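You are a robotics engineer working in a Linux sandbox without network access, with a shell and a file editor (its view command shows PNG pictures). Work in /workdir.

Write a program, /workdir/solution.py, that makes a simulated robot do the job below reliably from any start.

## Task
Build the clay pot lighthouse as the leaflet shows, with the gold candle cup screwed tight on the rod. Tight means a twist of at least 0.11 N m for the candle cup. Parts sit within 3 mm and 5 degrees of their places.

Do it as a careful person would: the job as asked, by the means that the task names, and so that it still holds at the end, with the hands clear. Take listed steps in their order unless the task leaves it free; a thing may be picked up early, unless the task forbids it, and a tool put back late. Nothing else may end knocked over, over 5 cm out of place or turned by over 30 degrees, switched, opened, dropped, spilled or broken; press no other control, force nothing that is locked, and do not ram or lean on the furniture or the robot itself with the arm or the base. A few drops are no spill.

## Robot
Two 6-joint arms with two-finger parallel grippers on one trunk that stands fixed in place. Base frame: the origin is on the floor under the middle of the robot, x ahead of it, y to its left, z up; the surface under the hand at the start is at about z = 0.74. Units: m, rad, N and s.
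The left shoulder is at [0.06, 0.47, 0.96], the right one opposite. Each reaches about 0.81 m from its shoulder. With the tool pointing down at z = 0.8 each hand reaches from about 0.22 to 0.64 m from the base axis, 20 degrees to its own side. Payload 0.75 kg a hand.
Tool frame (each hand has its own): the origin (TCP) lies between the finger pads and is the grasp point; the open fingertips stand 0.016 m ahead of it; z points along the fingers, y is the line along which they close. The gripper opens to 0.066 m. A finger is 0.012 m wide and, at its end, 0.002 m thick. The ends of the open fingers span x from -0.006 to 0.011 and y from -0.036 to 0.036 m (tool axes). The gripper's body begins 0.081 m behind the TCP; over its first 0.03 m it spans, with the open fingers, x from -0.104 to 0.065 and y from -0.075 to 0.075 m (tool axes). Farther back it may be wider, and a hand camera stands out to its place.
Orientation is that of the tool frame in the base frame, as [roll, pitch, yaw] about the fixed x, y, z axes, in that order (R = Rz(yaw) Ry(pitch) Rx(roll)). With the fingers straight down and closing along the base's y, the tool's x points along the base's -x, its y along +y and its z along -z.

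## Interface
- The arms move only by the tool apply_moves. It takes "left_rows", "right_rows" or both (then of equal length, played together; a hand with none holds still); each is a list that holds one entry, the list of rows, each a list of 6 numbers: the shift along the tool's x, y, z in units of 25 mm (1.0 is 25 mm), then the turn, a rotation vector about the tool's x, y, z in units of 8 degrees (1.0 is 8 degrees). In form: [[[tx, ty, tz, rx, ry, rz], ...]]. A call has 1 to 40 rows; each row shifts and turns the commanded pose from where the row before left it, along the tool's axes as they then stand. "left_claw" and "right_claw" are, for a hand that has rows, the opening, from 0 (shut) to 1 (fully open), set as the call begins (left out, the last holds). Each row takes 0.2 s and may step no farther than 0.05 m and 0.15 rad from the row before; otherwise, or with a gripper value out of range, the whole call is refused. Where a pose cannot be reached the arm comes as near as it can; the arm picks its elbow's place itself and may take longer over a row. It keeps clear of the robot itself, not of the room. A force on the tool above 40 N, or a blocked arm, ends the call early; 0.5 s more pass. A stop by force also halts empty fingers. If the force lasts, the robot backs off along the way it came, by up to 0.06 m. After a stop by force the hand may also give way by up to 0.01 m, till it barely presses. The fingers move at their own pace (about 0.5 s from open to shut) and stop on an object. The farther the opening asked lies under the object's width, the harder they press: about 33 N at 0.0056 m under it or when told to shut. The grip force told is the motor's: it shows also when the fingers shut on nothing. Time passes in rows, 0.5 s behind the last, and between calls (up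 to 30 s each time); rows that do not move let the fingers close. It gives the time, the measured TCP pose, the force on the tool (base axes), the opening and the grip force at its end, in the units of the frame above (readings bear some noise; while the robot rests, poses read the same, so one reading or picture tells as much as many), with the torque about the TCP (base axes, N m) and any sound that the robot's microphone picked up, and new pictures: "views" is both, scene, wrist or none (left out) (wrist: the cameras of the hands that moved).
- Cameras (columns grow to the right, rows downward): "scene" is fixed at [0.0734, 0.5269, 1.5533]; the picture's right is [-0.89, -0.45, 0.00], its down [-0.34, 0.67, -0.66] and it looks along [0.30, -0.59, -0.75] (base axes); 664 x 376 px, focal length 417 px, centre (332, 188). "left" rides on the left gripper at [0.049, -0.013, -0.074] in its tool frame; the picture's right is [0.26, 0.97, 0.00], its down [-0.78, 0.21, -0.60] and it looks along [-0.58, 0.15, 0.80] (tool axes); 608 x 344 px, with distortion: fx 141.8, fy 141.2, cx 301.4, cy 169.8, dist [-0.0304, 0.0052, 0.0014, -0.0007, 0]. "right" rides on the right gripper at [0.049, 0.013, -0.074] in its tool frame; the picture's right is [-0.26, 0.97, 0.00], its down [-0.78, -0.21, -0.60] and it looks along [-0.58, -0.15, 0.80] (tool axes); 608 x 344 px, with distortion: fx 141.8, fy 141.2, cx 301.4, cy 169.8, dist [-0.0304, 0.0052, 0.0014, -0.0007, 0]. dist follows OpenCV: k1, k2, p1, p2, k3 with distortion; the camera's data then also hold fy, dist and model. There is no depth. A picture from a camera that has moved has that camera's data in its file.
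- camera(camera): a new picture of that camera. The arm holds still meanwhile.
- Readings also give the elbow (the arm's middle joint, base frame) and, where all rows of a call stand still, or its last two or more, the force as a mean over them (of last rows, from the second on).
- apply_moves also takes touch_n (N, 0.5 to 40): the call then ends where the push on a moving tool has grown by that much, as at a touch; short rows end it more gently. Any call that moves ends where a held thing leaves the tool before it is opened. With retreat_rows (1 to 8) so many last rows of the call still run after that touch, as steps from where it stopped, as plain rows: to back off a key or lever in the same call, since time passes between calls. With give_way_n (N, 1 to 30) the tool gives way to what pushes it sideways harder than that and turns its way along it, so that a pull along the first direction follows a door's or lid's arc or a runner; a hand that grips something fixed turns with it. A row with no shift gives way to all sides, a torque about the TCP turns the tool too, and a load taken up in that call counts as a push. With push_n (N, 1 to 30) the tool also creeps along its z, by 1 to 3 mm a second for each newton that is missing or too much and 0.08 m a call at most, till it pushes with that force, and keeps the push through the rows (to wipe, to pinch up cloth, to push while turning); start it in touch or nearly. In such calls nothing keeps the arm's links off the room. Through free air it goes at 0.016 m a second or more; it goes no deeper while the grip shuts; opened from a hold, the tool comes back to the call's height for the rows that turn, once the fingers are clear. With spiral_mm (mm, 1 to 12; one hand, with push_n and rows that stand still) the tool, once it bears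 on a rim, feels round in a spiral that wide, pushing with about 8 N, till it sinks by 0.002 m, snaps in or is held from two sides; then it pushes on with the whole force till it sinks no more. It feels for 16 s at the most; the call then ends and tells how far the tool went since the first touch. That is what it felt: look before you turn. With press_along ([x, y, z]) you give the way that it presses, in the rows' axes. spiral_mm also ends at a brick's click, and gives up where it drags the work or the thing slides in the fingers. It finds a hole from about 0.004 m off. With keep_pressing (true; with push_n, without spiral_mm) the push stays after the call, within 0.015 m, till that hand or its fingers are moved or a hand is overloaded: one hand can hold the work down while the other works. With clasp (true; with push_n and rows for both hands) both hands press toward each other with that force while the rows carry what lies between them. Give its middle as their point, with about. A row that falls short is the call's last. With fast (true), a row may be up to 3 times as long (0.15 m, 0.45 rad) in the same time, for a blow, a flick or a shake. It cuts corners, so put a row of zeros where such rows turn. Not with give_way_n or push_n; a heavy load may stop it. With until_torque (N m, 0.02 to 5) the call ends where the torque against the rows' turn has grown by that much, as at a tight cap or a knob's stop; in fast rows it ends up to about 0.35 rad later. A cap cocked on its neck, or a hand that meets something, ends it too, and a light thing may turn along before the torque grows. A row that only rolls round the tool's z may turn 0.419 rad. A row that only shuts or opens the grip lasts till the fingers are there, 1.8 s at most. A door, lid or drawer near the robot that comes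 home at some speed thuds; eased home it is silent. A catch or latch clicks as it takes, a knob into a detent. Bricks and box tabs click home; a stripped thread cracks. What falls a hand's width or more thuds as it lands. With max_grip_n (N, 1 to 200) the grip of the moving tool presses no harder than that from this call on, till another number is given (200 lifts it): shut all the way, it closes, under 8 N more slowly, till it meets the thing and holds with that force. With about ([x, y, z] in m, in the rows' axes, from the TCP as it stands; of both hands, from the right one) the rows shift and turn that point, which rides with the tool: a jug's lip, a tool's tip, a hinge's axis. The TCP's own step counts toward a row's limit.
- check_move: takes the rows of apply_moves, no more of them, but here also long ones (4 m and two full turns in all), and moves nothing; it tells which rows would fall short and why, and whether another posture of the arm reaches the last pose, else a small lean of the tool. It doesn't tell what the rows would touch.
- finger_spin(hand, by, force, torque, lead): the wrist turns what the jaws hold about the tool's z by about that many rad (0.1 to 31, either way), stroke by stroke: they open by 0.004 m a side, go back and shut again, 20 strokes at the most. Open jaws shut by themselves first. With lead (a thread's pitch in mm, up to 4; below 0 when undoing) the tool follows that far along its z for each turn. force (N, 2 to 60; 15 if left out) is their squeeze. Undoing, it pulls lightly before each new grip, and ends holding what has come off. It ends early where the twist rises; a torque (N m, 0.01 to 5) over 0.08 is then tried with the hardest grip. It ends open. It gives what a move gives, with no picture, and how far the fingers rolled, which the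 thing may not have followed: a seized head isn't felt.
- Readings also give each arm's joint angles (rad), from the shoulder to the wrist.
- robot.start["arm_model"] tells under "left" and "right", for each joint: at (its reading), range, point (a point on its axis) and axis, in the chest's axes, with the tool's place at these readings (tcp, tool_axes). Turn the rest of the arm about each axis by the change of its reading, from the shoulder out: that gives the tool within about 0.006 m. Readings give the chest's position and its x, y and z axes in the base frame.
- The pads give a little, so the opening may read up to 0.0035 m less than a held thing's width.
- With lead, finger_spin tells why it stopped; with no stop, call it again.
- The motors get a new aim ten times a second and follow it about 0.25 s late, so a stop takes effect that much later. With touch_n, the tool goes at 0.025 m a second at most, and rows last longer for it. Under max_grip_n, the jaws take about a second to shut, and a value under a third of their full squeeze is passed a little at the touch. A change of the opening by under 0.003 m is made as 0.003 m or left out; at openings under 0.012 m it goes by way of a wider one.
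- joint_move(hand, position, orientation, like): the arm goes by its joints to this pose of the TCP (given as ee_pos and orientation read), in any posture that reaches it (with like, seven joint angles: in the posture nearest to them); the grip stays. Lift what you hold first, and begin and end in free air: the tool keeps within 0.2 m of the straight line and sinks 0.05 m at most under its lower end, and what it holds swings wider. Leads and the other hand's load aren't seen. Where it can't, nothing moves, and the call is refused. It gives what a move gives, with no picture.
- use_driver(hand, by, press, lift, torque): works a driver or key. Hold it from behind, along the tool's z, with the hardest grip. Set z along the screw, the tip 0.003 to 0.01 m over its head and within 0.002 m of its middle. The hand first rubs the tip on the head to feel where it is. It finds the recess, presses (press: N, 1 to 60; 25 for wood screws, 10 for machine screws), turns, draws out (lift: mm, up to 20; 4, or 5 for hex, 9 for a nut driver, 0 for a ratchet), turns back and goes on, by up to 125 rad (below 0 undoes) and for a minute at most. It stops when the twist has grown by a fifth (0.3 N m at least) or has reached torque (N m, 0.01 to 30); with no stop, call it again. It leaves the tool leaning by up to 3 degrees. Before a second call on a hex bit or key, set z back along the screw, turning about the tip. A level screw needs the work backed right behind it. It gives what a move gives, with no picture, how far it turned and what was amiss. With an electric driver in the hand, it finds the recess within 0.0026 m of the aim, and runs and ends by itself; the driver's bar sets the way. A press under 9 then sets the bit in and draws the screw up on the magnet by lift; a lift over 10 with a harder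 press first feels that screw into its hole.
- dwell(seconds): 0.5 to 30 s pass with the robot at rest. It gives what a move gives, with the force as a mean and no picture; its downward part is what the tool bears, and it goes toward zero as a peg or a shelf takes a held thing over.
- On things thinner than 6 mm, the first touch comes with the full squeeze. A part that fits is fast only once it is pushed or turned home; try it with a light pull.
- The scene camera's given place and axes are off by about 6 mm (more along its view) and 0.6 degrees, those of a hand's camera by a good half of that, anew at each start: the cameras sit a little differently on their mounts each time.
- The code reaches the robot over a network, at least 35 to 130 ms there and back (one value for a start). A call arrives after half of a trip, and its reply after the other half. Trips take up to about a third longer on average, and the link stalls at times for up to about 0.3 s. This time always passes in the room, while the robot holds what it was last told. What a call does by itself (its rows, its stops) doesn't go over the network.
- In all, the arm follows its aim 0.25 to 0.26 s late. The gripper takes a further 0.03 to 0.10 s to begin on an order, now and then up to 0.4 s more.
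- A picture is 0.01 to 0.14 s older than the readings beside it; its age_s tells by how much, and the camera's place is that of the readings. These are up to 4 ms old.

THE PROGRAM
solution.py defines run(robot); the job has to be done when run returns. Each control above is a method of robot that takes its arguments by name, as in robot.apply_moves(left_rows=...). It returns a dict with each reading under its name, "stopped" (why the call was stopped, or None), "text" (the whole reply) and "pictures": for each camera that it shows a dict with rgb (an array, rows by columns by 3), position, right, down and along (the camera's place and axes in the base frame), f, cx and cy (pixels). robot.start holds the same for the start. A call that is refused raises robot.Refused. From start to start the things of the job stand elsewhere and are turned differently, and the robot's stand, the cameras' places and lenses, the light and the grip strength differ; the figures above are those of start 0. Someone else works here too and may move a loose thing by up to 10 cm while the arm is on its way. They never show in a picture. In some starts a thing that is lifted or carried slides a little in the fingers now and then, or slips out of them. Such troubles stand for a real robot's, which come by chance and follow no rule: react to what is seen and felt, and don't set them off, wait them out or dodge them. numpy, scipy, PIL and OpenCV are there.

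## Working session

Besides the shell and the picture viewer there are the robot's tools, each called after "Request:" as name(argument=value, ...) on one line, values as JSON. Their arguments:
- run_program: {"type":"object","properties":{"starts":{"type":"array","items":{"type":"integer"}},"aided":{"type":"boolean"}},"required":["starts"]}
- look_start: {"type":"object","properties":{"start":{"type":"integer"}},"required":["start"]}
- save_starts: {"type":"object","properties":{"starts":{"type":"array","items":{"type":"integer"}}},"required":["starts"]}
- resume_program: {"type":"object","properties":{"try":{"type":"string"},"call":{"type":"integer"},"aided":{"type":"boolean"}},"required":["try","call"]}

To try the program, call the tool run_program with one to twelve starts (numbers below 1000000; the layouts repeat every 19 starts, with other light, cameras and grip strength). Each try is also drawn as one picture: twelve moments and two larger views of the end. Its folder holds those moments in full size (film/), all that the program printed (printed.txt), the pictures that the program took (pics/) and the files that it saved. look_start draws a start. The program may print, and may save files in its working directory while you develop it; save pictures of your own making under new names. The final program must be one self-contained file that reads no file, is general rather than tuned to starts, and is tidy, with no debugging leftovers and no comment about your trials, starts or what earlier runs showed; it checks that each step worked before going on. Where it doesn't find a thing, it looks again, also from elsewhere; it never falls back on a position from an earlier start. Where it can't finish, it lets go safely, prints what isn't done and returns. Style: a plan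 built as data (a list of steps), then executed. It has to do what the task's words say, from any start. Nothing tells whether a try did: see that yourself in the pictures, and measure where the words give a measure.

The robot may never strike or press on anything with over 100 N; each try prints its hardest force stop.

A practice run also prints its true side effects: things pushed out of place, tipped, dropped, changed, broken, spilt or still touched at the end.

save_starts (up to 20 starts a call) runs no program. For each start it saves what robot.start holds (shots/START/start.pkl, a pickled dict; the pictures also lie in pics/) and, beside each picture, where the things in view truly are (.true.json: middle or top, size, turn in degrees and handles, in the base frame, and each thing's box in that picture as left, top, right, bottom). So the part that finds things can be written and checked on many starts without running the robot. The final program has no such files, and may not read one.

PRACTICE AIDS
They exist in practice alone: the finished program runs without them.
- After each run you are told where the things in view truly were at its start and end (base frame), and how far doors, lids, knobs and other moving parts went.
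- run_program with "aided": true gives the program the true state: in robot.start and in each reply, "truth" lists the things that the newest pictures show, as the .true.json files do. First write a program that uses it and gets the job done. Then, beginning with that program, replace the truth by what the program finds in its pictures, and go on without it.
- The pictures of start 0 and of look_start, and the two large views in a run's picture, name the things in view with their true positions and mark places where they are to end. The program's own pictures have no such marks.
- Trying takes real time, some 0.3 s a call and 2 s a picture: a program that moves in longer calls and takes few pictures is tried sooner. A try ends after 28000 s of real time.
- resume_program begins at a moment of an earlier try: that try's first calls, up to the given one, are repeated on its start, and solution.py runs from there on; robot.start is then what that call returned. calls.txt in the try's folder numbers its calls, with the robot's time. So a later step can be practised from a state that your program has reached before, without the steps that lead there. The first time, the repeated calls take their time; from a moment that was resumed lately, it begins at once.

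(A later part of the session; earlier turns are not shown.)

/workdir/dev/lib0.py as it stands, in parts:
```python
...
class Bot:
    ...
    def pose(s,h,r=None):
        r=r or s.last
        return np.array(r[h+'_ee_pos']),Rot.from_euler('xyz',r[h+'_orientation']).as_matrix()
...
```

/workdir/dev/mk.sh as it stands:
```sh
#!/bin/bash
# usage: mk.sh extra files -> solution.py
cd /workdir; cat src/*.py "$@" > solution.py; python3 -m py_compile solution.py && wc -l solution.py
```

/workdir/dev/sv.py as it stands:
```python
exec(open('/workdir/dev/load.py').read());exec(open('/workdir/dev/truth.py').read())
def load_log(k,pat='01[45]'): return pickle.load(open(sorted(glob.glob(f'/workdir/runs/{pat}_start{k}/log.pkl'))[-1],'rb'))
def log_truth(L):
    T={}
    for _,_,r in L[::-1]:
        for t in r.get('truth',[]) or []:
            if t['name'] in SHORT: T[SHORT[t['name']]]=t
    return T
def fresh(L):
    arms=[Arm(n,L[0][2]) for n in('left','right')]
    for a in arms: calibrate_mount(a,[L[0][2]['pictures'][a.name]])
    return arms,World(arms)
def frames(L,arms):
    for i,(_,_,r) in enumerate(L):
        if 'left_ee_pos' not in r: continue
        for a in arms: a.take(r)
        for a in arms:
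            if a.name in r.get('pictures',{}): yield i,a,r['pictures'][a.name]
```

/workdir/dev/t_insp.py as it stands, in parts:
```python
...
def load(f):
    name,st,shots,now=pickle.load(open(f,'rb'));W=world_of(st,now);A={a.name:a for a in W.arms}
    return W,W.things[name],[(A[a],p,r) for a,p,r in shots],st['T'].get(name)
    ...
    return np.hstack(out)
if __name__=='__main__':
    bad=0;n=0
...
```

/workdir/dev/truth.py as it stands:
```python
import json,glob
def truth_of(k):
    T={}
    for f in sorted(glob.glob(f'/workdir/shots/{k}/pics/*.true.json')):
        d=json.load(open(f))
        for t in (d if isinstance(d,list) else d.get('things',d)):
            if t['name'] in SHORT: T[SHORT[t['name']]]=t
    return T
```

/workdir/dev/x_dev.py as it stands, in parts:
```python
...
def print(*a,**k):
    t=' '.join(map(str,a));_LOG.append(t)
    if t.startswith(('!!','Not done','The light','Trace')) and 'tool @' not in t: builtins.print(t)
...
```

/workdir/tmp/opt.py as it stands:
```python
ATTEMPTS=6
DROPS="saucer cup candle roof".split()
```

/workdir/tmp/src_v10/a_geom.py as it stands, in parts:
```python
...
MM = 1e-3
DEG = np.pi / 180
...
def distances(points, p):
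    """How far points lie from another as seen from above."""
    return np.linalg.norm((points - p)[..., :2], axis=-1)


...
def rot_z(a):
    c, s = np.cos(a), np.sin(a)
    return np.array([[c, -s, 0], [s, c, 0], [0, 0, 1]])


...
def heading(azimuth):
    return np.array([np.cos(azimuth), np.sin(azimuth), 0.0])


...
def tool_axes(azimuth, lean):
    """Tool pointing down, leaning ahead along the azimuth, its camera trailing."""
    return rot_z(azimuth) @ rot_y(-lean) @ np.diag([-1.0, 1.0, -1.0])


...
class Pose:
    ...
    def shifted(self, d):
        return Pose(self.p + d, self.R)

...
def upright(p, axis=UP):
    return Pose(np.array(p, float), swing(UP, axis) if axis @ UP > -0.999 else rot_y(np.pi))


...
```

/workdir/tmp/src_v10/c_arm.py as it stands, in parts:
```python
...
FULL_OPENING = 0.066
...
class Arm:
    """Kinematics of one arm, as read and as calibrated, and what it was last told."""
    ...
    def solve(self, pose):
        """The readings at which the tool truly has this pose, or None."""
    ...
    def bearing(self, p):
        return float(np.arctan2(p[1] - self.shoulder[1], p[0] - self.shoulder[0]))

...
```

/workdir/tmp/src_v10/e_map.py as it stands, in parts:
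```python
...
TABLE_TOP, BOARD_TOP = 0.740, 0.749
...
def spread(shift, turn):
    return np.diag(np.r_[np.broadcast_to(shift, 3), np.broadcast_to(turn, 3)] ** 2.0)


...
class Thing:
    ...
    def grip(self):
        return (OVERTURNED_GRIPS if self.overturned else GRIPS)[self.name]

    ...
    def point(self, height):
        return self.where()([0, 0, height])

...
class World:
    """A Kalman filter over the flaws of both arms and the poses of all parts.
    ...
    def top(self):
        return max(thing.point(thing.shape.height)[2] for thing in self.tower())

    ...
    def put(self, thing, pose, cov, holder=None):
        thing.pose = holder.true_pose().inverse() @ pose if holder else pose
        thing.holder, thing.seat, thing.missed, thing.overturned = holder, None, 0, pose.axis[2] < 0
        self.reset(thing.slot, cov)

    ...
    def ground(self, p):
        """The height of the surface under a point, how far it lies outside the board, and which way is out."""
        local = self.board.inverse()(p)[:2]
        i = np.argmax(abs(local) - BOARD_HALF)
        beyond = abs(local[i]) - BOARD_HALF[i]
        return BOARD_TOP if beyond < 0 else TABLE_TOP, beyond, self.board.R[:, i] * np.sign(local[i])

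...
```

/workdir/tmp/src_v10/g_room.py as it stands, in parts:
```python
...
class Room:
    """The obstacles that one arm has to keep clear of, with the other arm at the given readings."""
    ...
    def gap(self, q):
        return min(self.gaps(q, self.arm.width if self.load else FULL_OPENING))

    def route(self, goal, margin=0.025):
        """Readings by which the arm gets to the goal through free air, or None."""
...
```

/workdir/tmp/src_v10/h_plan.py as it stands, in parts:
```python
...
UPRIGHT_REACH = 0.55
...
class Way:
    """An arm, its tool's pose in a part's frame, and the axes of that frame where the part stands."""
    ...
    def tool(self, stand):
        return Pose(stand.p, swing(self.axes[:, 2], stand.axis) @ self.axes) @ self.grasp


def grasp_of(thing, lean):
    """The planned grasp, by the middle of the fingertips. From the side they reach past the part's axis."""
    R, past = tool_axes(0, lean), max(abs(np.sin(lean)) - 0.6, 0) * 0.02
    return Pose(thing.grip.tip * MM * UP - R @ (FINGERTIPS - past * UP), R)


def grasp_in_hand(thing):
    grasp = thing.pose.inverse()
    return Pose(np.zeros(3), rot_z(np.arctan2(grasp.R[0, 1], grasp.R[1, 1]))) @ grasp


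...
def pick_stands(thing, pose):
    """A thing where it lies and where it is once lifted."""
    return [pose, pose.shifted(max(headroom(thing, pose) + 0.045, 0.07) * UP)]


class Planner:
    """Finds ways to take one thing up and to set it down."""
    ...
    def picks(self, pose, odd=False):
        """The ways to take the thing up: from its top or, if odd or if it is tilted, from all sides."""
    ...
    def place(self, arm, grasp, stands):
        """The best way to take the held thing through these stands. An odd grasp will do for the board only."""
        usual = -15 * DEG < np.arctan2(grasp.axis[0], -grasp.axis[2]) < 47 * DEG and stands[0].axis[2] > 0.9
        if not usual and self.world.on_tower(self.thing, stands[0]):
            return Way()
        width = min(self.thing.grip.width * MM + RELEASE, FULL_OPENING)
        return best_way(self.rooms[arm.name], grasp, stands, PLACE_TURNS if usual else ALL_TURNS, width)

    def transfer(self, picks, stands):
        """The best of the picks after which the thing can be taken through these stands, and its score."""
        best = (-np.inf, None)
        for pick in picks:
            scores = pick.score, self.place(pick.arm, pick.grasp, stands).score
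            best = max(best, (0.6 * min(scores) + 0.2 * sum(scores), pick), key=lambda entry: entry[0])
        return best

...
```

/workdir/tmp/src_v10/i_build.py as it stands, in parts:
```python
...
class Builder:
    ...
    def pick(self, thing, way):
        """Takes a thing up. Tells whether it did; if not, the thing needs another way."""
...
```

```bash
cd /workdir && cat src/e_map.py src/c_arm.py
```

```text
# ---------------------------------------------------------------- what is where

TABLE_TOP, BOARD_TOP = 0.740, 0.749
BOARD_HALF = np.array([0.28, 0.26])
LEAFLET_FOOT, LEAFLET_HALF, LEAFLET_TOP = 0.078, 0.21, np.array([0.271, 0, 0.265])
VIEW_SIGMA = np.array([0.4 * MM] * 3 + [0.1 * DEG] * 3)
# How far the flaws of an arm drift while its joints turn by one radian.
DRIFT_SIGMA = np.r_[0, 0, 0, np.full(3, 0.002), np.full(3, 0.7 * MM), np.zeros(10)]


def spread(shift, turn):
    return np.diag(np.r_[np.broadcast_to(shift, 3), np.broadcast_to(turn, 3)] ** 2.0)


def weaken(info, pull, error):
    """What is left of a measurement that may be off by any share of that error."""
    bearing = info @ error
    gain = bearing / (1 + error @ bearing)
    return info - np.outer(gain, bearing), pull - gain * (error @ pull)


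@dataclass(eq=False)
class Thing:
    name: str
    slot: slice
    pose: Pose = None
    holder: Arm = None
    seat: float = None
    upset: bool = False
    overturned: bool = False
    missed: int = 0

    @property
    def built(self):
        return self.seat is not None

    @property
    def shape(self):
        return SHAPES[self.name]

    @property
    def grip(self):
        return (OVERTURNED_GRIPS if self.overturned else GRIPS)[self.name]

    def where(self):
        return self.holder.true_pose() @ self.pose if self.holder else self.pose

    def point(self, height):
        return self.where()([0, 0, height])

    def middle(self):
        return self.point(self.shape.height / 2)


class World:
    """A Kalman filter over the flaws of both arms and the poses of all parts.
    A held part's pose is kept in the frame of the hand that holds it."""

    def __init__(self, arms):
        self.arms = arms
        self.board = None
        n = len(FLAW_SIGMA)
        self.slots = {arm.name: slice(i * n, (i + 1) * n) for i, arm in enumerate(arms)}
        self.postures = {arm.name: arm.q for arm in arms}
        self.things = {name: Thing(name, slice(2 * n + 6 * i, 2 * n + 6 * i + 6)) for i, name in enumerate(SHAPES)}
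        self.base = self.things["base"]
        self.size = 2 * n + 6 * len(SHAPES) + 6
        self.eye = slice(self.size - 6, self.size)
        self.cov = np.diag(np.r_[FLAW_SIGMA, FLAW_SIGMA, np.ones(self.size - 2 * n)] ** 2)
        for arm in arms:
            rows = np.zeros((3, self.size))
            typical = Pose(arm.shoulder + [0.33, 0.3 * arm.sign, -0.12], tool_axes(0, 0))
            rows[:, self.slots[arm.name]] = arm.flaw_jacobian(arm.inverse(typical))[:3]
            self.measure(rows, np.zeros(3), np.full(3, 7 * MM))

    def known(self):
        return [thing for thing in self.things.values() if thing.pose is not None]

    def tower(self):
        return [self.base] + [thing for thing in self.things.values() if thing.built]

    def top(self):
        return max(thing.point(thing.shape.height)[2] for thing in self.tower())

    def on_tower(self, thing, pose):
        """Whether a thing at that pose lies on the base or hangs on what stands there."""
        body = pose(thing.shape.body)
        return (thing is not self.base and self.base.pose is not None and body[:, 2].min() > BOARD_TOP + 0.011
                and distances(body.mean(0), self.base.where().p) < 0.06)

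    def forget(self, thing):
        for part in self.tower() if thing is self.base else [thing]:
            part.pose = part.holder = None
        thing.seat = None

    def held(self, arm):
        return [thing for thing in self.known() if thing.holder is arm]

    def other(self, arm):
        return self.arms[arm is self.arms[0]]

    def reset(self, slot, cov):
        self.cov[slot, :] = self.cov[:, slot] = 0
        self.cov[slot, slot] = cov

    def put(self, thing, pose, cov, holder=None):
        thing.pose = holder.true_pose().inverse() @ pose if holder else pose
        thing.holder, thing.seat, thing.missed, thing.overturned = holder, None, 0, pose.axis[2] < 0
        self.reset(thing.slot, cov)

    def loosen(self, things, shift, turn=0.0):
        """Allows for the things having moved together, turning about the first."""
        rows = np.zeros((self.size, 6))
        for thing in things:
            rows[thing.slot] = carry_over(thing.pose.p - things[0].pose.p)
        self.cov += rows @ spread(shift, turn) @ rows.T

    def unsettle(self, thing, turn):
        """Allows for a held thing having swung about the line along which the fingers close."""
        self.loosen([thing], 0.1 * MM, 0.2 * DEG)
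        twist = carry_over(thing.pose.p - FINGERTIPS + 2 * MM * UP)[:, 4] * turn
        self.cov[thing.slot, thing.slot] += np.outer(twist, twist)

    def update(self, rows, info, pull, view=None):
        cross = self.cov @ rows.T
        blend = np.linalg.inv(np.eye(len(info)) + info @ rows @ cross)
        x = cross @ blend @ pull
        self.cov -= cross @ blend @ info @ cross.T
        self.cov = (self.cov + self.cov.T) / 2
        before = view.arm.true_pose() @ view.arm.mount if view else None
        for arm in self.arms:
            arm.flaws = arm.flaws + x[self.slots[arm.name]]
        for thing in self.known():
            thing.pose = thing.pose.nudged(x[thing.slot])
        if view:
            view.pose = view.pose.nudged(x[self.eye]).nudged(before.to(view.arm.true_pose() @ view.arm.mount))

    def measure(self, rows, error, sigma):
        self.update(rows, np.diag(sigma ** -2.0), error / sigma ** 2)

    def rest(self, thing):
        """Tells the filter that a thing stands level on the ground, on its foot or on its top."""
        level = UP * np.sign(thing.pose.axis[2])
        height = self.ground(thing.middle())[0] + (level[2] < 0) * thing.shape.height
        rows = np.zeros((3, self.size))
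        rows[:, thing.slot] = np.eye(6)[2:5]
        error = np.r_[height - thing.pose.p[2], rotvec(swing(thing.pose.axis, level))[:2]]
        self.measure(rows, error, np.array([0.3 * MM, 0.1 * DEG, 0.1 * DEG]))

    def tie(self, thing, height, play=1 * MM):
        """Tells the filter that a thing sits on the base's axis at that height, within its play."""
        thing.seat = height
        rows = np.zeros((5, self.size))
        rows[:, thing.slot] = np.eye(6)[:5]
        rows[:, self.base.slot] = -carry_over(height * UP)[:5]
        error = np.r_[self.base.point(height) - thing.pose.p, rotvec(swing(thing.pose.axis, self.base.pose.axis))[:2]]
        self.measure(rows, error, np.array([play, play, 0.6 * MM, 0.5 * DEG, 0.5 * DEG]))

    def ground(self, p):
        """The height of the surface under a point, how far it lies outside the board, and which way is out."""
        local = self.board.inverse()(p)[:2]
        i = np.argmax(abs(local) - BOARD_HALF)
        beyond = abs(local[i]) - BOARD_HALF[i]
        return BOARD_TOP if beyond < 0 else TABLE_TOP, beyond, self.board.R[:, i] * np.sign(local[i])

    def on_edge(self, shape, p):
        return -0.015 < self.ground(p)[1] < shape.radius + 0.02

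    def lay(self, thing, pose, doubt):
        """Enters a thing as lying about there. The base takes along what is built on it."""
        self.put(thing, pose, spread(doubt, 8 * DEG))
        if self.on_tower(thing, pose):
            return
        height, edge = self.ground(thing.middle())[0], self.on_edge(thing.shape, thing.middle())
        if not edge and not thing.upset and angle(pose.axis, UP) < 20 * DEG:
            self.rest(thing)
        else:
            rows = np.zeros((1, self.size))
            rows[0, thing.slot][2] = 1
            error = (TABLE_TOP + 2 * MM if edge else height) - pose(thing.shape.body)[:, 2].min()
            self.measure(rows, np.array([error]), np.array([4 * MM]))
        for part in self.tower()[1:] if thing is self.base else []:
            part.pose = upright(thing.point(part.seat))
            self.reset(part.slot, spread(0.1, 8 * DEG))
            self.tie(part, part.seat)

    def open_view(self, picture, arm):
        view = View(picture, arm.true_pose() @ arm.mount)
        view.arm = arm
        view.flaw_rows = {hand.name: hand.flaw_jacobian() for hand in self.arms}
        self.reset(self.eye, np.diag(VIEW_SIGMA ** 2))
        for hand in self.arms:
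            slot, turned = self.slots[hand.name], length((hand.q - self.postures[hand.name])[:5])
            self.cov[slot, slot] += np.diag(DRIFT_SIGMA ** 2 * turned)
            self.postures[hand.name] = hand.q
            tool = hand.true_pose()
            facing = unit(tool.inverse()(view.pose.p))[1] if self.held(hand) else 0
            for hull in hand.finger_hulls():
                behind_load = np.sign(hull[0, 1]) * facing < -0.35
                if not behind_load:
                    view.cover(tool(hull), 2 if hand is arm else 3)
            if hand is not arm:
                for hull in hand.body_hulls():
                    view.cover(hull)
        return view

    def relative_rows(self, view, thing):
        """How the state moves a thing against the view's camera."""
        rows = np.zeros((6, self.size))
        at = thing.where().p
        rows[:, thing.slot] = np.kron(np.eye(2), thing.holder.true_pose().R) if thing.holder else np.eye(6)
        if thing.holder is view.arm:
            return rows
        rows[:, self.eye] = -carry_over(at - view.pose.p)
        for arm, sign in ((thing.holder, 1), (view.arm, -1)):
            if arm:
                rows[:, self.slots[arm.name]] = sign * carry_over(at - arm.true_pose().p) @ view.flaw_rows[arm.name]
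        return rows

    def seen_pose(self, view, thing):
        if thing.holder is view.arm:
            return view.pose @ view.arm.mount.inverse() @ thing.pose
        return thing.where()

    def blockers(self, view, thing):
        way = unit(thing.middle() - view.pose.p)
        near = []
        for other in self.known():
            if other is not thing:
                room = sum(np.hypot(t.shape.radius, t.shape.height / 2) for t in (thing, other))
                if length(np.cross(other.middle() - view.pose.p, way)) < room:
                    near.append((other.shape, self.seen_pose(view, other)))
        return near

    def in_view(self, view, thing):
        """The share of a thing's rim that should show in a view."""
        way = thing.middle() - view.pose.p
        if angle(way, view.pose.axis) > 62 * DEG or length(way) > 0.3 + 7 * thing.shape.radius:
            return 0
        pose = self.seen_pose(view, thing)
        whole = thing.shape.outline(pose, view.pose.p, 4 * view.pixel_size(thing.middle()))[2]
        shown = visible_outline(view, thing.shape, pose, self.blockers(view, thing), 4)[2]
        return np.count_nonzero(shown) / max(np.count_nonzero(whole), 1)

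    def sight(self, view, thing, doubt=spread(0.4 * MM, 0.3 * DEG)):
        """Looks for a thing where it is expected. Gives the sighting, if enough of it shows."""
        pose = self.seen_pose(view, thing)
        rows = self.relative_rows(view, thing)
        cov = rows @ self.cov @ rows.T + doubt
        blockers = self.blockers(view, thing)
        start = best_shift(view, thing.shape, pose, cov, blockers)
        return fit_outline(view, thing.shape, start, pose, 2 * cov, blockers)

    def accept(self, view, thing, sighting):
        """Takes a sighting into the filter, unless it is poor or at odds with the rest."""
        if sighting is None or sighting.support < 0.6:
            return False
        rows = self.relative_rows(view, thing)
        expected = self.seen_pose(view, thing)
        found = Pose(sighting.pose.p, swing(expected.axis, sighting.pose.axis) @ expected.R)
        pull = sighting.pull + sighting.info @ expected.to(found)
        cov = rows @ self.cov @ rows.T
        info, away = sighting.info, thing.middle() - view.pose.p
        # Edges are seen a little off, the same way each time. That falsifies a part's tilt, most of all when it
        # is seen along its axis, and its distance, which shows only in its size.
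        for turn in across(expected.axis):
            pivot = np.linalg.solve(info[:3, :3] + np.eye(3) / (10 * MM) ** 2, -info[:3, 3:] @ turn)
            info, pull = weaken(info, pull, np.r_[pivot, turn] * (1.2 + 4 * (unit(away) @ expected.axis) ** 6) * DEG)
        for side in across(unit(away)):
            info, pull = weaken(info, pull, np.r_[side, 0, 0, 0] * 0.1 * view.pixel_size(thing.middle()))
        for doubt, limit in ((0.006, 25), (0.06, 15))[:1 if thing.holder else 2]:
            info, pull = weaken(info, pull, np.r_[away, 0, 0, 0] * doubt)
            step = np.linalg.solve(np.linalg.inv(cov) + info, pull)
            if step @ np.linalg.solve(cov, step) < limit:
                self.update(rows, info, pull, view)
                thing.missed = 0
                return True
        return False


# ---------------------------------------------------------------- the arms

ELBOW_OFFSET, UPPER_ARM, FOREARM, HAND = 0.0596, 0.3, 0.3, 0.2
JOINT_LOW = np.array([-3.0, -1.7, 0.36, -1.6, 0.28, -2.95])
JOINT_HIGH = np.array([3.0, 1.18, 2.95, 1.6, 2.12, 2.95])
JOINT_PACE = np.array([1.5, 1.5, 1.2, 1, 1, 0.8])
FULL_OPENING = 0.066
FINGERTIPS = np.array([2.5, 0, 16]) * MM
# How far the arm may differ from its readings: joint zeros, place and tilt of the
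# shoulder, place and tilt of the tool, sag of shoulder, elbow and wrist.
FLAW_SIGMA = np.array([0.02, 0.015, 0.02, 0.05, 0.035, 0.04, 0.004, 0.004, 0.003, 0.006, 0.006,
                       0.001, 0.001, 0.001, 0.004, 0.004, 0.01, 0.01, 0.01])
# Straight edges of a finger: (x, outward from the pad, z) of both ends, in the tool's frame.
FINGER_EDGES = np.array([[(-1.61, 0.14, 15), (-23.91, 6.19, -48)], [(-1.5, 0, 16.17), (7.5, 0, 16.6)],
                         [(8.76, 2.88, 15), (16.52, 18.05, -22)]]) * MM
FINGER_HULLS = [np.array(h) * MM for h in (
    [(-2, 0, 16.5), (8.5, 0, 16.5), (-2, 2.5, 16.5), (8.5, 2.5, 16.5),
     (-27, 6, -56), (26, 6, -56), (-27, 32, -56), (24, 32, -56)],
    [(-27, 6, -52), (-27, 34, -52), (24, 5, -38), (24, 28, -38), (34, 6, -52), (34, 32, -52),
     (34, 6, -60), (34, 34, -60), (-27, 6, -81), (-27, 36, -81), (24, 6, -81), (24, 36, -81)])]
HAND_HULLS = [np.array(list(itertools.product(*box))) * MM for box in (
    [(-104, 65), (-75, 75), (-81, -125)], [(-40, 60), (-40, 40), (-125, -240)])]


class Halt(Exception):
    """A step cannot go on as it is."""


class Blocked(Halt):
    """An arm has not moved, as it has no free way or place."""


def read_pose(reply, name):
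    return Pose(np.array(reply[name + "_ee_pos"], float),
                Rotation.from_euler("xyz", reply[name + "_orientation"]).as_matrix())


def joint_line(start, end, step):
    n = int(np.max(abs(end - start) * JOINT_PACE) / step) + 1
    return [start + (end - start) * (k + 1) / n for k in range(n)]


class Arm:
    """Kinematics of one arm, as read and as calibrated, and what it was last told."""

    def __init__(self, name, start):
        self.name = name
        self.sign = 1 if name == "right" else -1
        self.shoulder = np.array(start["chest position"]) + start["arm_model"][name]["point"][1]
        self.flaws = np.zeros(len(FLAW_SIGMA))
        self.aim, self.adrift = read_pose(start, name), False
        self.slack = self.burden = 0.0
        self.take(start)
        self.mount = self.aim.inverse() @ camera_pose(start["pictures"][name])

    def take(self, reply):
        self.q = self.inverse(read_pose(reply, self.name))
        self.joints = list(reply[self.name + "_joint angles"])
        self.width = reply[self.name + "_width"]
        self.twist = reply[self.name + "_moment"][2]

    def command(self):
        return self.inverse(self.aim)

    def lag(self, q, way):
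        """By how much each joint trails its command while it goes that way (0: while it is relaxed).
        The shoulder's slack is this arm's own share, its burden what a heavy load adds when raised."""
        upper, fore, hand = np.sin([q[1] + 0.2, q[1] + q[2], q[1] + q[2] + q[4]])
        reach = (upper + fore) / 2 + hand / 6
        shoulder = 0.025 - 0.049 * reach + self.slack + self.burden * (0.7 - 0.3 * way[1])
        droop = np.array([0, shoulder, 0, 0, -0.02 * hand, 0])
        friction = np.array([0.003, 0.013 + 0.009 * reach, 0.011, 0.004, 0.005, 0.004])
        return droop + way * friction

    def chain(self, q):
        """Elbow, wrist and tool as the motors tell them."""
        R = rot_z(self.sign * q[0]) @ rot_y(q[1])
        elbow = self.shoulder + R @ [ELBOW_OFFSET, 0, UPPER_ARM]
        R = R @ rot_y(q[2])
        wrist = elbow + FOREARM * R[:, 2]
        R = R @ rot_z(self.sign * q[3]) @ rot_y(q[4]) @ rot_z(self.sign * q[5])
        return elbow, wrist, Pose(wrist + HAND * R[:, 2], R)

    def forward(self, q):
        return self.chain(q)[2]

    def inverse(self, pose):
        """Joint angles for a pose as read; beyond reach, those of the stretched arm."""
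        w = pose.p - HAND * pose.axis - self.shoulder
        upper, kink = np.hypot(ELBOW_OFFSET, UPPER_ARM), np.arctan2(ELBOW_OFFSET, UPPER_ARM)
        bend = np.arccos(np.clip((w @ w - upper ** 2 - FOREARM ** 2) / (2 * upper * FOREARM), -1, 1))
        pan = np.arctan2(w[1], w[0])
        lift = (np.arctan2(np.hypot(w[0], w[1]), w[2]) - kink
                - np.arctan2(FOREARM * np.sin(bend), upper + FOREARM * np.cos(bend)))
        M = (rot_z(pan) @ rot_y(lift + bend + kink)).T @ pose.R
        return np.array([self.sign * pan, lift, bend + kink, self.sign * np.arctan2(M[1, 2], M[0, 2]),
                         np.arccos(np.clip(M[2, 2], -1, 1)), self.sign * np.arctan2(M[2, 1], -M[2, 0])])

    def true_pose(self, q=None, flaws=None):
        """Where the tool is at these readings, by the calibration."""
        q = self.q if q is None else q
        f = self.flaws if flaws is None else flaws
        fore = q[1] + q[2]
        sag = f[16:19] * np.sin([q[1], fore, fore + q[4]])
        tool = self.forward(q + f[:6] + [0, sag[0], sag[1], 0, sag[2], 0])
        tilt = rot([f[9], f[10], 0])
        stand = Pose(self.shoulder + f[6:9] - tilt @ self.shoulder, tilt)
        return stand @ tool @ Pose(f[11:14], rot([f[14], f[15], 0]))

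    def flange(self):
        """The tool's frame about whose z the wrist truly rolls."""
        return self.true_pose(flaws=np.r_[self.flaws[:11], np.zeros(5), self.flaws[16:]])

    def point_jacobian(self, point):
        """How the joints move a point of the room that rides with the hand."""
        local = self.true_pose().inverse()(point)
        return np.array([(self.true_pose(self.q + d)(local) - point) / 1e-5 for d in np.eye(6) * 1e-5]).T

    def flaw_jacobian(self, q=None):
        here = self.true_pose(q)
        return np.array([here.to(self.true_pose(q, self.flaws + d)) / 1e-5
                         for d in np.eye(len(self.flaws)) * 1e-5]).T

    def solve(self, pose):
        """The readings at which the tool truly has this pose, or None."""
        plain = self.inverse(pose)
        if np.any((plain < JOINT_LOW - 0.16) | (plain > JOINT_HIGH + 0.16)):
            return None
        q = plain - self.flaws[:6]
        for _ in range(4):
            q = q + plain - self.inverse(self.true_pose(q))
        fits = np.all((q > JOINT_LOW) & (q < JOINT_HIGH))
        return q if fits and length(self.true_pose(q).p - pose.p) < 0.2 * MM else None

    def line(self, goal, step):
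        """The readings along the tool's straight way to a pose, or None."""
        start = self.true_pose()
        twist = start.to(goal)
        n = int(max(length(twist[:3]) / step, length(twist[3:]) / (5 * step))) + 1
        path = [self.solve(start.nudged(twist * (k + 1) / n)) for k in range(n)]
        return None if any(q is None for q in path) else path

    def bearing(self, p):
        return float(np.arctan2(p[1] - self.shoulder[1], p[0] - self.shoulder[0]))

    def finger_hulls(self, width=None):
        half = [0, (self.width if width is None else width) / 2, 0]
        return [(hull + half) * [1, side, 1] for side in (1, -1) for hull in FINGER_HULLS]

    def body_hulls(self):
        """Corners of boxes around the hand and the links, in the base frame."""
        elbow, wrist, _ = self.chain(self.q)
        cube = np.array(list(itertools.product((-0.04, 0.04), repeat=3)))
        links = [np.vstack([a + cube, b + cube]) for a, b in ((self.shoulder, elbow), (elbow, wrist))]
        return [self.true_pose()(hull) for hull in HAND_HULLS] + links
```

```bash
cd /workdir && echo 'ATTEMPTS=6' > tmp/opt.py && dev/mk.sh dev/x_common.py tmp/opt.py dev/x_dev.py
```

```text
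2481 solution.py
```

Request:
run_program(starts=[311], aided=true)

```text
start 311: the program ran to its end; ended at 1229 s after 854 calls; force stops 0; side effects: none; picture: runs/040_start311/film.png
truly, at the start (base frame, m): lighthouse base middle [0.41, 0.045, 0.83], turned 152.0 degrees; large red pot middle [0.435, 0.299, 0.777], turned -23.0 degrees; medium white pot middle [0.368, -0.276, 0.764], turned 101.0 degrees; small blue pot middle [0.317, 0.387, 0.76], turned 135.0 degrees; gallery saucer middle [0.462, -0.223, 0.754], turned -171.0 degrees; battery candle middle [0.349, 0.163, 0.765], turned -2.0 degrees; lantern tube middle [0.289, 0.062, 0.779], turned -176.0 degrees; lighthouse roof middle [0.387, -0.087, 0.77], turned -78.0 degrees; candle cup middle [0.28, -0.067, 0.76], turned -10.0 degrees; teal t-shirt middle [0.428, -0.489, 0.772], its own corners (two of the hem, then the upper outer ends) [[0.403, -0.516, 0.741], [0.413, -0.457, 0.741], [0.398, -0.398, 0.741], [0.472, -0.533, 0.741]], the middle of its top edge [0.443, -0.465, 0.801], 19% lying open; lighthouse project board middle [0.46, 0.042, 0.744], turned -90.0 degrees; lighthouse leaflet middle [0.634, 0.042, 0.882], turned -90.0 degrees
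truly, at the end (base frame, m): lighthouse base middle [0.422, 0.13, 0.83], turned 138.0 degrees; large red pot middle [0.422, 0.132, 0.797], turned -31.0 degrees; medium white pot middle [0.422, 0.131, 0.841], turned 133.0 degrees; small blue pot middle [0.422, 0.132, 0.877], turned -147.0 degrees; gallery saucer middle [0.423, 0.132, 0.903], turned -42.0 degrees; lantern tube middle [0.423, 0.131, 0.931], turned -159.0 degrees; lighthouse roof middle [0.423, 0.131, 0.976], turned -62.0 degrees; teal t-shirt middle [0.428, -0.489, 0.772], its own corners (two of the hem, then the upper outer ends) [[0.403, -0.516, 0.741], [0.413, -0.457, 0.741], [0.398, -0.398, 0.741], [0.472, -0.533, 0.741]], the middle of its top edge [0.443, -0.465, 0.801], 19% lying open; lighthouse project board middle [0.46, 0.042, 0.744], turned -90.0 degrees
!! put on the red pot: the tower has moved @66
!! put the candle in the cup: the candle does not sit at its place @707
The lighthouse is built.
```

```bash
cd /workdir && cat dev/load.py dev/t_plan.py | head -80; grep -n "== 10" -A12 runs/040_start311/dev.txt | cut -c1-220
```

```text
import glob
for f in sorted(glob.glob('/workdir/src/*.py'))+['/workdir/dev/x_common.py']: exec(compile(open(f).read(),f,'exec'))
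exec(open('/workdir/dev/sv.py').read())
import sys
SEATS=dict(red=(20,161.5),white=(68,161.5),blue=(108,161.5),saucer=(148,161.5),cup=(151,161.5),candle=(166,174.3),tube=(151,199),roof=(202.4,212.2))
for k in map(int,sys.argv[1:]):
    L=load_log(k);T=log_truth(L);arms,W=fresh(L);t0=time.time()
    b=T['board'];W.board=Pose(np.array([*b['centre'][:2],BOARD_TOP]),rot_z((b['yaw']+90)*DEG))
    for n,t in W.things.items():
        c=np.array(T[n]['centre']);ti=T[n]['tilt']*DEG;ax=np.cos(ti)*UP+np.sin(ti)*W.ground(c)[2]
        W.put(t,upright(c-ax*t.shape.height/2,ax) if ti else upright([*c[:2],T[n]['foot_top_z'][0]]),spread(1*MM,1*DEG))
    o=f'{k}:'
    if min(distances(W.base.pose.p,a.shoulder) for a in arms)>UPRIGHT_REACH:
        site=choose_site(W);o+=f' move {length(site-W.base.pose.p):.2f}'
        for t,l in crowding(W,site).items():
            if l>0:
                P=Planner(W,t);s,pick,spot=P.relay(P.picks(t.pose),shunned=[site]);o+=f' clear {t.name} {s:.1f}';t.pose=upright(spot)
        P=Planner(W,W.base);s,pick=P.transfer(P.picks(W.base.pose),pick_stands(W.base,upright(site)));o+=f' {s:.1f}';W.base.pose=upright(site)
    o+=' d'+str(np.array([distances(W.base.pose.p,a.shoulder) for a in arms]))
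    for n,(seat,top) in SEATS.items():
        t=W.things[n];P=Planner(W,t);st=[upright(W.base.point(h*MM)) for h in(seat,top+25)];uo=n=='cup'
        s,pick=P.transfer(P.picks(t.pose,uo),st)
        f=lambda p:f'{p.arm.name[0]}{angle(p.grasp.axis,-UP)/DEG:.0f}/{(p.azimuth-p.arm.bearing(t.pose.p))/DEG:.0f}' if p else '-'
        o+=f' {n[:3]} {f(pick)} {s:.1f}'
        if s<1.0:
            s,pick,spot=P.relay(P.picks(t.pose),st,uo);o+=f'[R {f(pick)} {s:.1f}]'
        t.pose=st[0];t.built=True
    print(o,f'{time.time()-t0:.0f}s',flush=True)
390:== 10 put the roof on the tube @809 t=1158.5
391-  pick roof left lean 30 lam 30 tool 30 tilt 0 q [1.032 0.896 1.141 0.012 0.587 0.01 ] score 1.71 @809
392-   look 814 approach l:roo+0.77
393-    trim 1x [0.0 -1.3 0.0] -> [0.5 0.8 0.4]
394-   look 817 pick l:roo+0.91
395-    trim 1x [-0.0 2.0 -2.9] -> [-0.4 0.5 -0.3]
396-   look 820 pick l:roo+0.92
397-   look 823 check_hold l:roo+0.97
398-      roof vs base est [-33.0 -217.3 12.5] true [-33.0 -217.0 13.0] tilt 3.0/1 inhand [14.3 -0.0 39.9] [-25.9 0.1 -51.1] w 0.016
399-   look 828 watch r:roo+0.64 r:tub+0.94 r:sau+0.94 r:blu+0.92 r:whi+0.98 r:red+0.98 r:bas+0.85
400-      roof vs base est [-0.3 1.7 174.1] true [1.0 1.0 175.0] tilt 1.6/4 inhand [14.6 0.0 39.8] [-26.8 -0.5 -50.7] w 0.016
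401-   look 829 check_hold l:roo+0.94 l:tub+0.90 l:whi+0.91 l:sau+0.73 l:blu+0.96 l:red-0.54 l:bas+0.96 l:can+1.00 r:tub+0.96 r:roo+0.61 r:sau+0.92 r:blu+0.90 r:whi+0.94 r:bas+0.87 r:red+1.00
402-      roof vs base est [-0.8 1.1 174.2] true [1.0 1.0 174.0] tilt 1.3/4 inhand [14.4 -0.0 39.8] [-26.5 -0.5 -50.8] w 0.016
```

```bash
cd /workdir && cat > dev/t_route.py <<'EOF'
exec(open('/workdir/dev/sv.py').read())
import sys
S=pickle.load(open('/workdir/runs/040_start311/states.pkl','rb'));st=pickle.loads(S[10][1])
L=pickle.load(open('/workdir/tmp/sv/024_start0.pkl','rb'))
def world():
    arms=[Arm(n,L[0][2]) for n in('left','right')];W=World(arms);P=lambda p:None if p is None else Pose(*p)
    W.board=P(st['board'])
    for a,(f,m,aim,l,sh) in zip(arms,st['arms']): a.flaws,a.mount,a.shoulder=f,P(m),sh
    return arms,W
SEATS=dict(red=20,white=68,blue=108,saucer=148,cup=152,candle=168.5,tube=152,roof=205.7)
def scene(site,built,loose):
    arms,W=world();W.put(W.base,upright([*site,BOARD_TOP]),spread(MM,DEG))
    for n in built: W.put(W.things[n],upright(W.base.point(SEATS[n]*MM)),spread(MM,DEG));W.things[n].seat=SEATS[n]*MM
    for n,p in loose.items(): W.put(W.things[n],upright([*p,W.ground(np.r_[p,0])[0]]),spread(MM,DEG))
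    return arms,W
def parked(a): return a.solve(Pose(np.array([0.33,-0.36*a.sign,1.02]),tool_axes(0,8*DEG)))
def stands(W,n): return [upright(W.base.point(SEATS[n]*MM)),upright(np.r_[W.base.pose.p[:2],W.top()+0.028])]
if __name__=='__main__':
    arms,W=scene((.404,.066),list(SEATS)[:-1],dict(roof=(.387,-.087)));l,r=arms;r.q=parked(r);l.width=r.width=FULL_OPENING
    t=W.things['roof'];P=Planner(W,t);s,pick=P.transfer(P.picks(t.pose),stands(W,'roof'));a=pick.arm
    goal=a.solve(pick.tool(pick_stands(t,t.pose)[1]));print(s,a.name,goal,Room(W,a).gap(goal))
    tube=W.things['tube']
    for lean in (0,10,20,30):
        w=Way(0,l,grasp_of(tube,lean*DEG),rot_z(l.bearing(tube.pose.p)));p=w.tool(tube.pose);l.q=l.solve(p.shifted(-p.axis*.05))
        if l.q is None: continue
        R=Room(W,a);print(lean,'gap here %.3f'%R.gap(l.q),[None if (x:=R.route(goal,m)) is None else len(x) for m in(.025,.018,.012,.006)])
    l.q=parked(l);R=Room(W,a);print('parked',[None if (x:=R.route(goal,m)) is None else len(x) for m in(.025,.018,.012,.006)])
EOF
OMP_NUM_THREADS=1 python3 dev/t_route.py
```

```text
1.7678401562953967 left [1.032 0.785 1.105 0.013 0.735 0.01 ] 0.02144495598888645
0 gap here 0.034 [None, 4, 3, 3]
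10 gap here 0.034 [None, 4, 3, 3]
20 gap here 0.032 [None, 4, 3, 3]
30 gap here 0.031 [None, 4, 3, 3]
parked [None, 4, 3, 3]
```

```bash
cd /workdir && cat > dev/t_route2.py <<'EOF'
__name__='x';exec(open('/workdir/dev/t_route.py').read())
rng=np.random.default_rng(int(sys.argv[1]));C=Counter();M=(.025,.018,.012,.007)
def first(R,g):
    if 'route_with' in dir(R):
        return next((m for m in M if R.route_with(g,m) is not None),0)
    return next((m for m in M if R.route(g,m) is not None),0)
t0=time.time();n=0
while time.time()-t0<float(sys.argv[2]):
    site=np.array([rng.uniform(.31,.48),rng.uniform(-.16,.16)])
    k=rng.integers(0,8);name=list(SEATS)[k];p=site+rng.uniform(.09,.3)*heading(rng.uniform(0,7))[:2]
    if not(.26<p[0]<.55 or abs(p[1]-.042)>.26 and .26<p[0]<.6): continue
    arms,W=scene(site,list(SEATS)[:k],{name:p})
    if min(distances(W.base.pose.p,a.shoulder) for a in arms)>UPRIGHT_REACH or site[0]>.46: continue
    for a in arms: a.q=parked(a);a.width=FULL_OPENING
    t=W.things[name];P=Planner(W,t);s,pick=P.transfer(P.picks(t.pose),stands(W,name))
    if not s>.9: C['relay']+=1;continue
    a=pick.arm;goal=a.solve(pick.tool(pick_stands(t,t.pose)[1]));m1=first(Room(W,a),goal)
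    a.q=a.solve(pick.tool(t.pose));a.width=t.grip.width*MM;W.put(t,t.pose,spread(MM,DEG),a);a.q=goal
    way=Planner(W,t).place(a,grasp_in_hand(t),stands(W,name))
    if not np.isfinite(way.score): C['noplace']+=1;continue
    g2=a.solve(Pose(stands(W,name)[1].p,way.axes)@grasp_in_hand(t));m2=first(Room(W,a),g2)
    C['to',m1]+=1;C['carry',m2]+=1
    if min(m1,m2)<.025: print(name,site,p,a.name,'%.2f'%s,m1,m2,'gap %.3f'%Room(W,a).gap(goal),flush=True)
print(sorted(C.items(),key=str))
EOF
export OMP_NUM_THREADS=1; python3 dev/t_route2.py 0 240 > tmp/o1.txt 2>&1 & python3 dev/t_route2.py 1 240 > tmp/o2.txt 2>&1; wait; cat tmp/o1.txt tmp/o2.txt
```

```text
roof [ 0.359 -0.025] [ 0.486 -0.04 ] right 1.83 0.025 0.012 gap 0.015
roof [ 0.398 -0.108] [ 0.502 -0.082] right 1.55 0.018 0.018 gap 0.015
roof [0.352 0.149] [0.421 0.061] left 1.84 0.018 0.018 gap 0.023
[('relay', 25), (('carry', 0.012), 1), (('carry', 0.018), 2), (('carry', 0.025), 561), (('to', 0.018), 2), (('to', 0.025), 562)]
roof [0.316 0.086] [ 0.294 -0.019] left 1.91 0.018 0.025 gap 0.020
roof [0.403 0.047] [ 0.352 -0.043] left 1.72 0.018 0.025 gap 0.018
candle [0.405 0.079] [0.496 0.042] left 0.99 0.007 0.025 gap 0.012
roof [ 0.431 -0.157] [ 0.466 -0.048] right 1.67 0.018 0.018 gap 0.020
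[('relay', 22), (('carry', 0.018), 1), (('carry', 0.025), 564), (('to', 0.007), 1), (('to', 0.018), 3), (('to', 0.025), 561)]
```

```bash
cd /workdir && head -c 1500 dev/mock.py; echo; cat dev/ed.py; cat src/b_parts.py | sed -n 1,117p
```

```text
# runs solution.py against a perfect blind robot: only to catch coding errors
import sys,os,pickle,copy
os.makedirs('/workdir/tmp/mock',exist_ok=True);os.chdir('/workdir/tmp/mock')
exec(compile(open('/workdir/solution.py').read(),'solution.py','exec'))
k=int(sys.argv[1]);import glob
L=pickle.load(open(sorted(glob.glob(f'/workdir/runs/01[45]_start{k}/log.pkl'))[-1],'rb'))
TT={}
for _,_,r in L[::-1]:
    for t in r.get('truth',[]) or []:
        if t['name'] in SHORT: TT[SHORT[t['name']]]=t
class Mock:
    Refused=ValueError
    def __init__(s):
        s.start=L[0][2];s.P={n:read_pose(s.start,n) for n in('left','right')};s.w={'left':.066,'right':.066}
    def reply(s):
        r=dict(s.start)
        for n in s.P: r[n+'_ee_pos']=s.P[n].p;r[n+'_orientation']=Rotation.from_matrix(s.P[n].R).as_euler('xyz');r[n+'_width']=s.w[n]
        del r['arm_model'];r['left_moment']=r['right_moment']=[0,0,.3];r['stopped']=None;r['truth']=[]
        return r
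    def apply_moves(s,**k):
        for n in s.P:
            for row in k.get(n+'_rows',[[]])[0]:
                s.P[n]=s.P[n]@Pose(np.array(row[:3])*.025,rot(np.array(row[3:])*8*DEG))
            if n+'_claw' in k: s.w[n]=k[n+'_claw']*.066 or GRIPS[CUR[0]].width*MM
        return s.reply()
    def __getattr__(s,k): return lambda **kw:s.reply()
CUR=['cup']
Arm.lag=lambda s,q,w:np.zeros(6)
def follow(w,v,ts): return set(ts)
def refind(*a): return True
def calibrate_mount(*a): pass
def map_out(W,shots):
    b=TT['board'];W.board=Pose(np.ar
def edit(path,*pairs):
    s=open(path).read()
    for a,b in pairs:
        if isinstance(a,tuple):
            i=s.index(a[0]);j=s.index(a[1],i) if a[1] else len(s);s=s[:i]+b+s[j:]
        else:
            assert s.count(a)==1,(path,a,s.count(a));s=s.replace(a,b)
    open(path,'w').write(s)


# ---------------------------------------------------------------- the parts

def circles(rings, count):
    return np.array([r * heading(a) + z * UP for r, z in rings for a in np.arange(count) * 2 * np.pi / count])


class Shape:
    """A solid of revolution, given by its profile (radius, height) in mm. Its plain corners
    show no edge; its posts (radius, from, to) are cylinders that enclose it."""

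    def __init__(self, paint, profile, plain=(), posts=None):
        self.paint = paint
        self.profile = np.array(profile, float) * MM
        self.radius, self.height = self.profile.max(0)
        self.posts = np.array(posts) * MM if posts else [(self.radius, 0, self.height)]
        self.hull = circles([(radius, z) for radius, *ends in self.posts for z in ends], 12)
        self.rings = [i for i, (r, _) in enumerate(profile)
                      if r > 0 and i not in plain and profile.index(profile[i]) == i]
        # The corners of the convex body without a thin rod, and the tilts at which it can lie on a side.
        solid = np.array([point for point in profile if point[0] > 3.2], np.float32)
        corners = cv2.convexHull(solid)[:, 0] * MM
        self.body = circles(corners, 20)
        self.side_tilts = [np.arctan2(dz, dr) for dr, dz in np.roll(corners, -1, 0) - corners if dz > 6 * MM]

    def resting(self, spot, axis):
        """The pose with that axis in which the body lies on a spot."""
        pose = upright([0, 0, 0], axis)
        body = pose(self.body)
        return pose.shifted(spot - np.r_[body.mean(0)[:2], body[:, 2].min()])

    def overturned(self, pose):
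        return Pose(pose([0, 0, self.height]), pose.R @ rot_y(np.pi))

    def hides(self, pose, points, eye, skin=0.4 * MM):
        """Which of the lines from the points to the eye run through the surface."""
        far = np.linalg.norm(eye - points, axis=1)[:, None]
        way, start = (eye - points) / far, points - pose.p
        z, dz = (start @ pose.axis)[:, None], (way @ pose.axis)[:, None]
        ss = (start * start).sum(1)[:, None] - z * z
        sw = (start * way).sum(1)[:, None] - z * dz
        ww = 1 - dz * dz
        (r0, z0), (r1, z1) = self.profile[:-1].T, self.profile[1:].T
        flat = abs(z1 - z0) < 1e-5
        t = (z0[flat] - z) / np.where(abs(dz) < 1e-9, 1e-9, dz)
        rr = ss + 2 * t * sw + t * t * ww
        hit = ((t > skin) & (t < far) & ((rr - r0[flat] ** 2) * (rr - r1[flat] ** 2) < 0)).any(1)
        r0, z0, r1, z1 = r0[~flat], z0[~flat], r1[~flat], z1[~flat]
        slope = (r1 - r0) / (z1 - z0)
        r = r0 + slope * (z - z0)
        a, b, c = ww - (slope * dz) ** 2, sw - r * slope * dz, ss - r * r
        a = np.where(abs(a) < 1e-9, 1e-9, a)
        disc = b * b - a * c
        for sign in (-1, 1):
            t = (sign * np.sqrt(np.maximum(disc, 0)) - b) / a
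            h = z + t * dz
            hit |= ((disc > 1e-9 * abs(a)) & (t > skin) & (t < far) & ((h - z0) * (h - z1) < 0)).any(1)
        return hit

    def outline(self, pose, eye, step):
        """Points and tangents of the rings and side lines that show from the eye,
        and for each the side on which it borders the background (0: on neither)."""
        axis, e = pose.axis, eye - pose.p
        ez = e @ axis
        off = max(length(e - ez * axis), 1e-6)
        u = unit(e - ez * axis) if off > 1e-5 else across(axis)[0]
        v = np.cross(axis, u)
        points, tangents = [], []
        for r, z in self.profile[self.rings]:
            n = int(np.clip(2 * np.pi * r / step, 8, 140))
            a = (np.arange(n)[:, None] + 0.5) * 2 * np.pi / n
            points.append(pose.p + z * axis + r * (np.cos(a) * u + np.sin(a) * v))
            tangents.append(np.cos(a) * v - np.sin(a) * u)
        for (r0, z0), (r1, z1) in zip(self.profile[:-1], self.profile[1:]):
            if z1 - z0 < 1.5 * MM:
                continue
            slope = (r1 - r0) / (z1 - z0)
            c = (r0 + slope * (ez - z0)) / off
            if abs(c) < 0.98:
                n = int(np.clip((z1 - z0) * off / length(e) / step, 1, 50))
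                t = (np.arange(n)[:, None] + 0.5) / n
                for sign in (1, -1):
                    out = c * u + sign * np.sqrt(1 - c * c) * v
                    points.append(pose.p + (z0 + t * (z1 - z0)) * axis + (r0 + t * (r1 - r0)) * out)
                    tangents.append(np.tile(unit(axis + slope * out), (n, 1)))
        points, tangents = np.vstack(points), np.vstack(tangents)
        shown = ~self.hides(pose, points, eye)
        points, tangents = points[shown], tangents[shown]
        ray = unit(points - eye)
        side = unit(np.cross(ray, tangents)) * 0.2 * step
        behind = points + 0.2 * ray
        covered = self.hides(pose, np.vstack([behind + side, behind - side]), eye).reshape(2, -1)
        return points, tangents, covered[1].astype(int) - covered[0].astype(int)


def pot(paint, foot, collar, shoulder, top, height):
    return Shape(paint, [(0, 0), (foot, 0), (collar, 11.3), (shoulder, 11.3), (top, height), (4, height),
                         (4, height - 3), (0, height - 3)], plain=(3, 6))


SHAPES = {
    "base": Shape("white", [(0, 0), (59.3, 0), (57.4, 19), (2.95, 19), (2.95, 161.7), (0, 161.7)], plain=(3,),
                  posts=[(60, 0, 20), (6, 20, 162)]),
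    "red": pot("red", 32.4, 32.8, 31.4, 22.7, 56.1),
    "white": pot("white", 28.8, 29.4, 26.7, 19.3, 48),
    "blue": pot("blue", 25.5, 25.9, 23.3, 16, 40.2),
    "saucer": Shape("dark", [(3.5, 0), (29.9, 0), (29.9, 11.7), (28, 11.7), (28, 3), (3.5, 3), (3.5, 0)],
                    plain=(0, 3, 4)),
    "cup": Shape("yellow", [(0, 0), (12, 0), (12, 13), (21.45, 13), (21.45, 23.3), (20.1, 23.3), (20.1, 16.5),
                            (0, 16.5)], plain=(2, 5, 6)),
    "candle": Shape("white", [(0, 0), (18.7, 0), (18.7, 16.8), (2, 16.8), (4, 21.5), (3, 27), (0, 33)],
                    plain=(3, 4, 5), posts=[(19, 0, 17), (4, 17, 33)]),
    "tube": Shape("yellow", [(23.4, 0), (25.45, 0), (25.45, 61.2), (23.4, 61.2), (23.4, 0)], plain=(0, 3)),
    "roof": Shape("dark", [(0, 0), (20, 0), (20, 9.8), (30.2, 9.8), (4.2, 26.2), (8.5, 28.2), (8.5, 38.2), (4.5, 42),
                           (0, 42)], plain=(2, 4, 7), posts=[(30, 0, 14), (20, 14, 21), (9, 21, 42)]),
}
```

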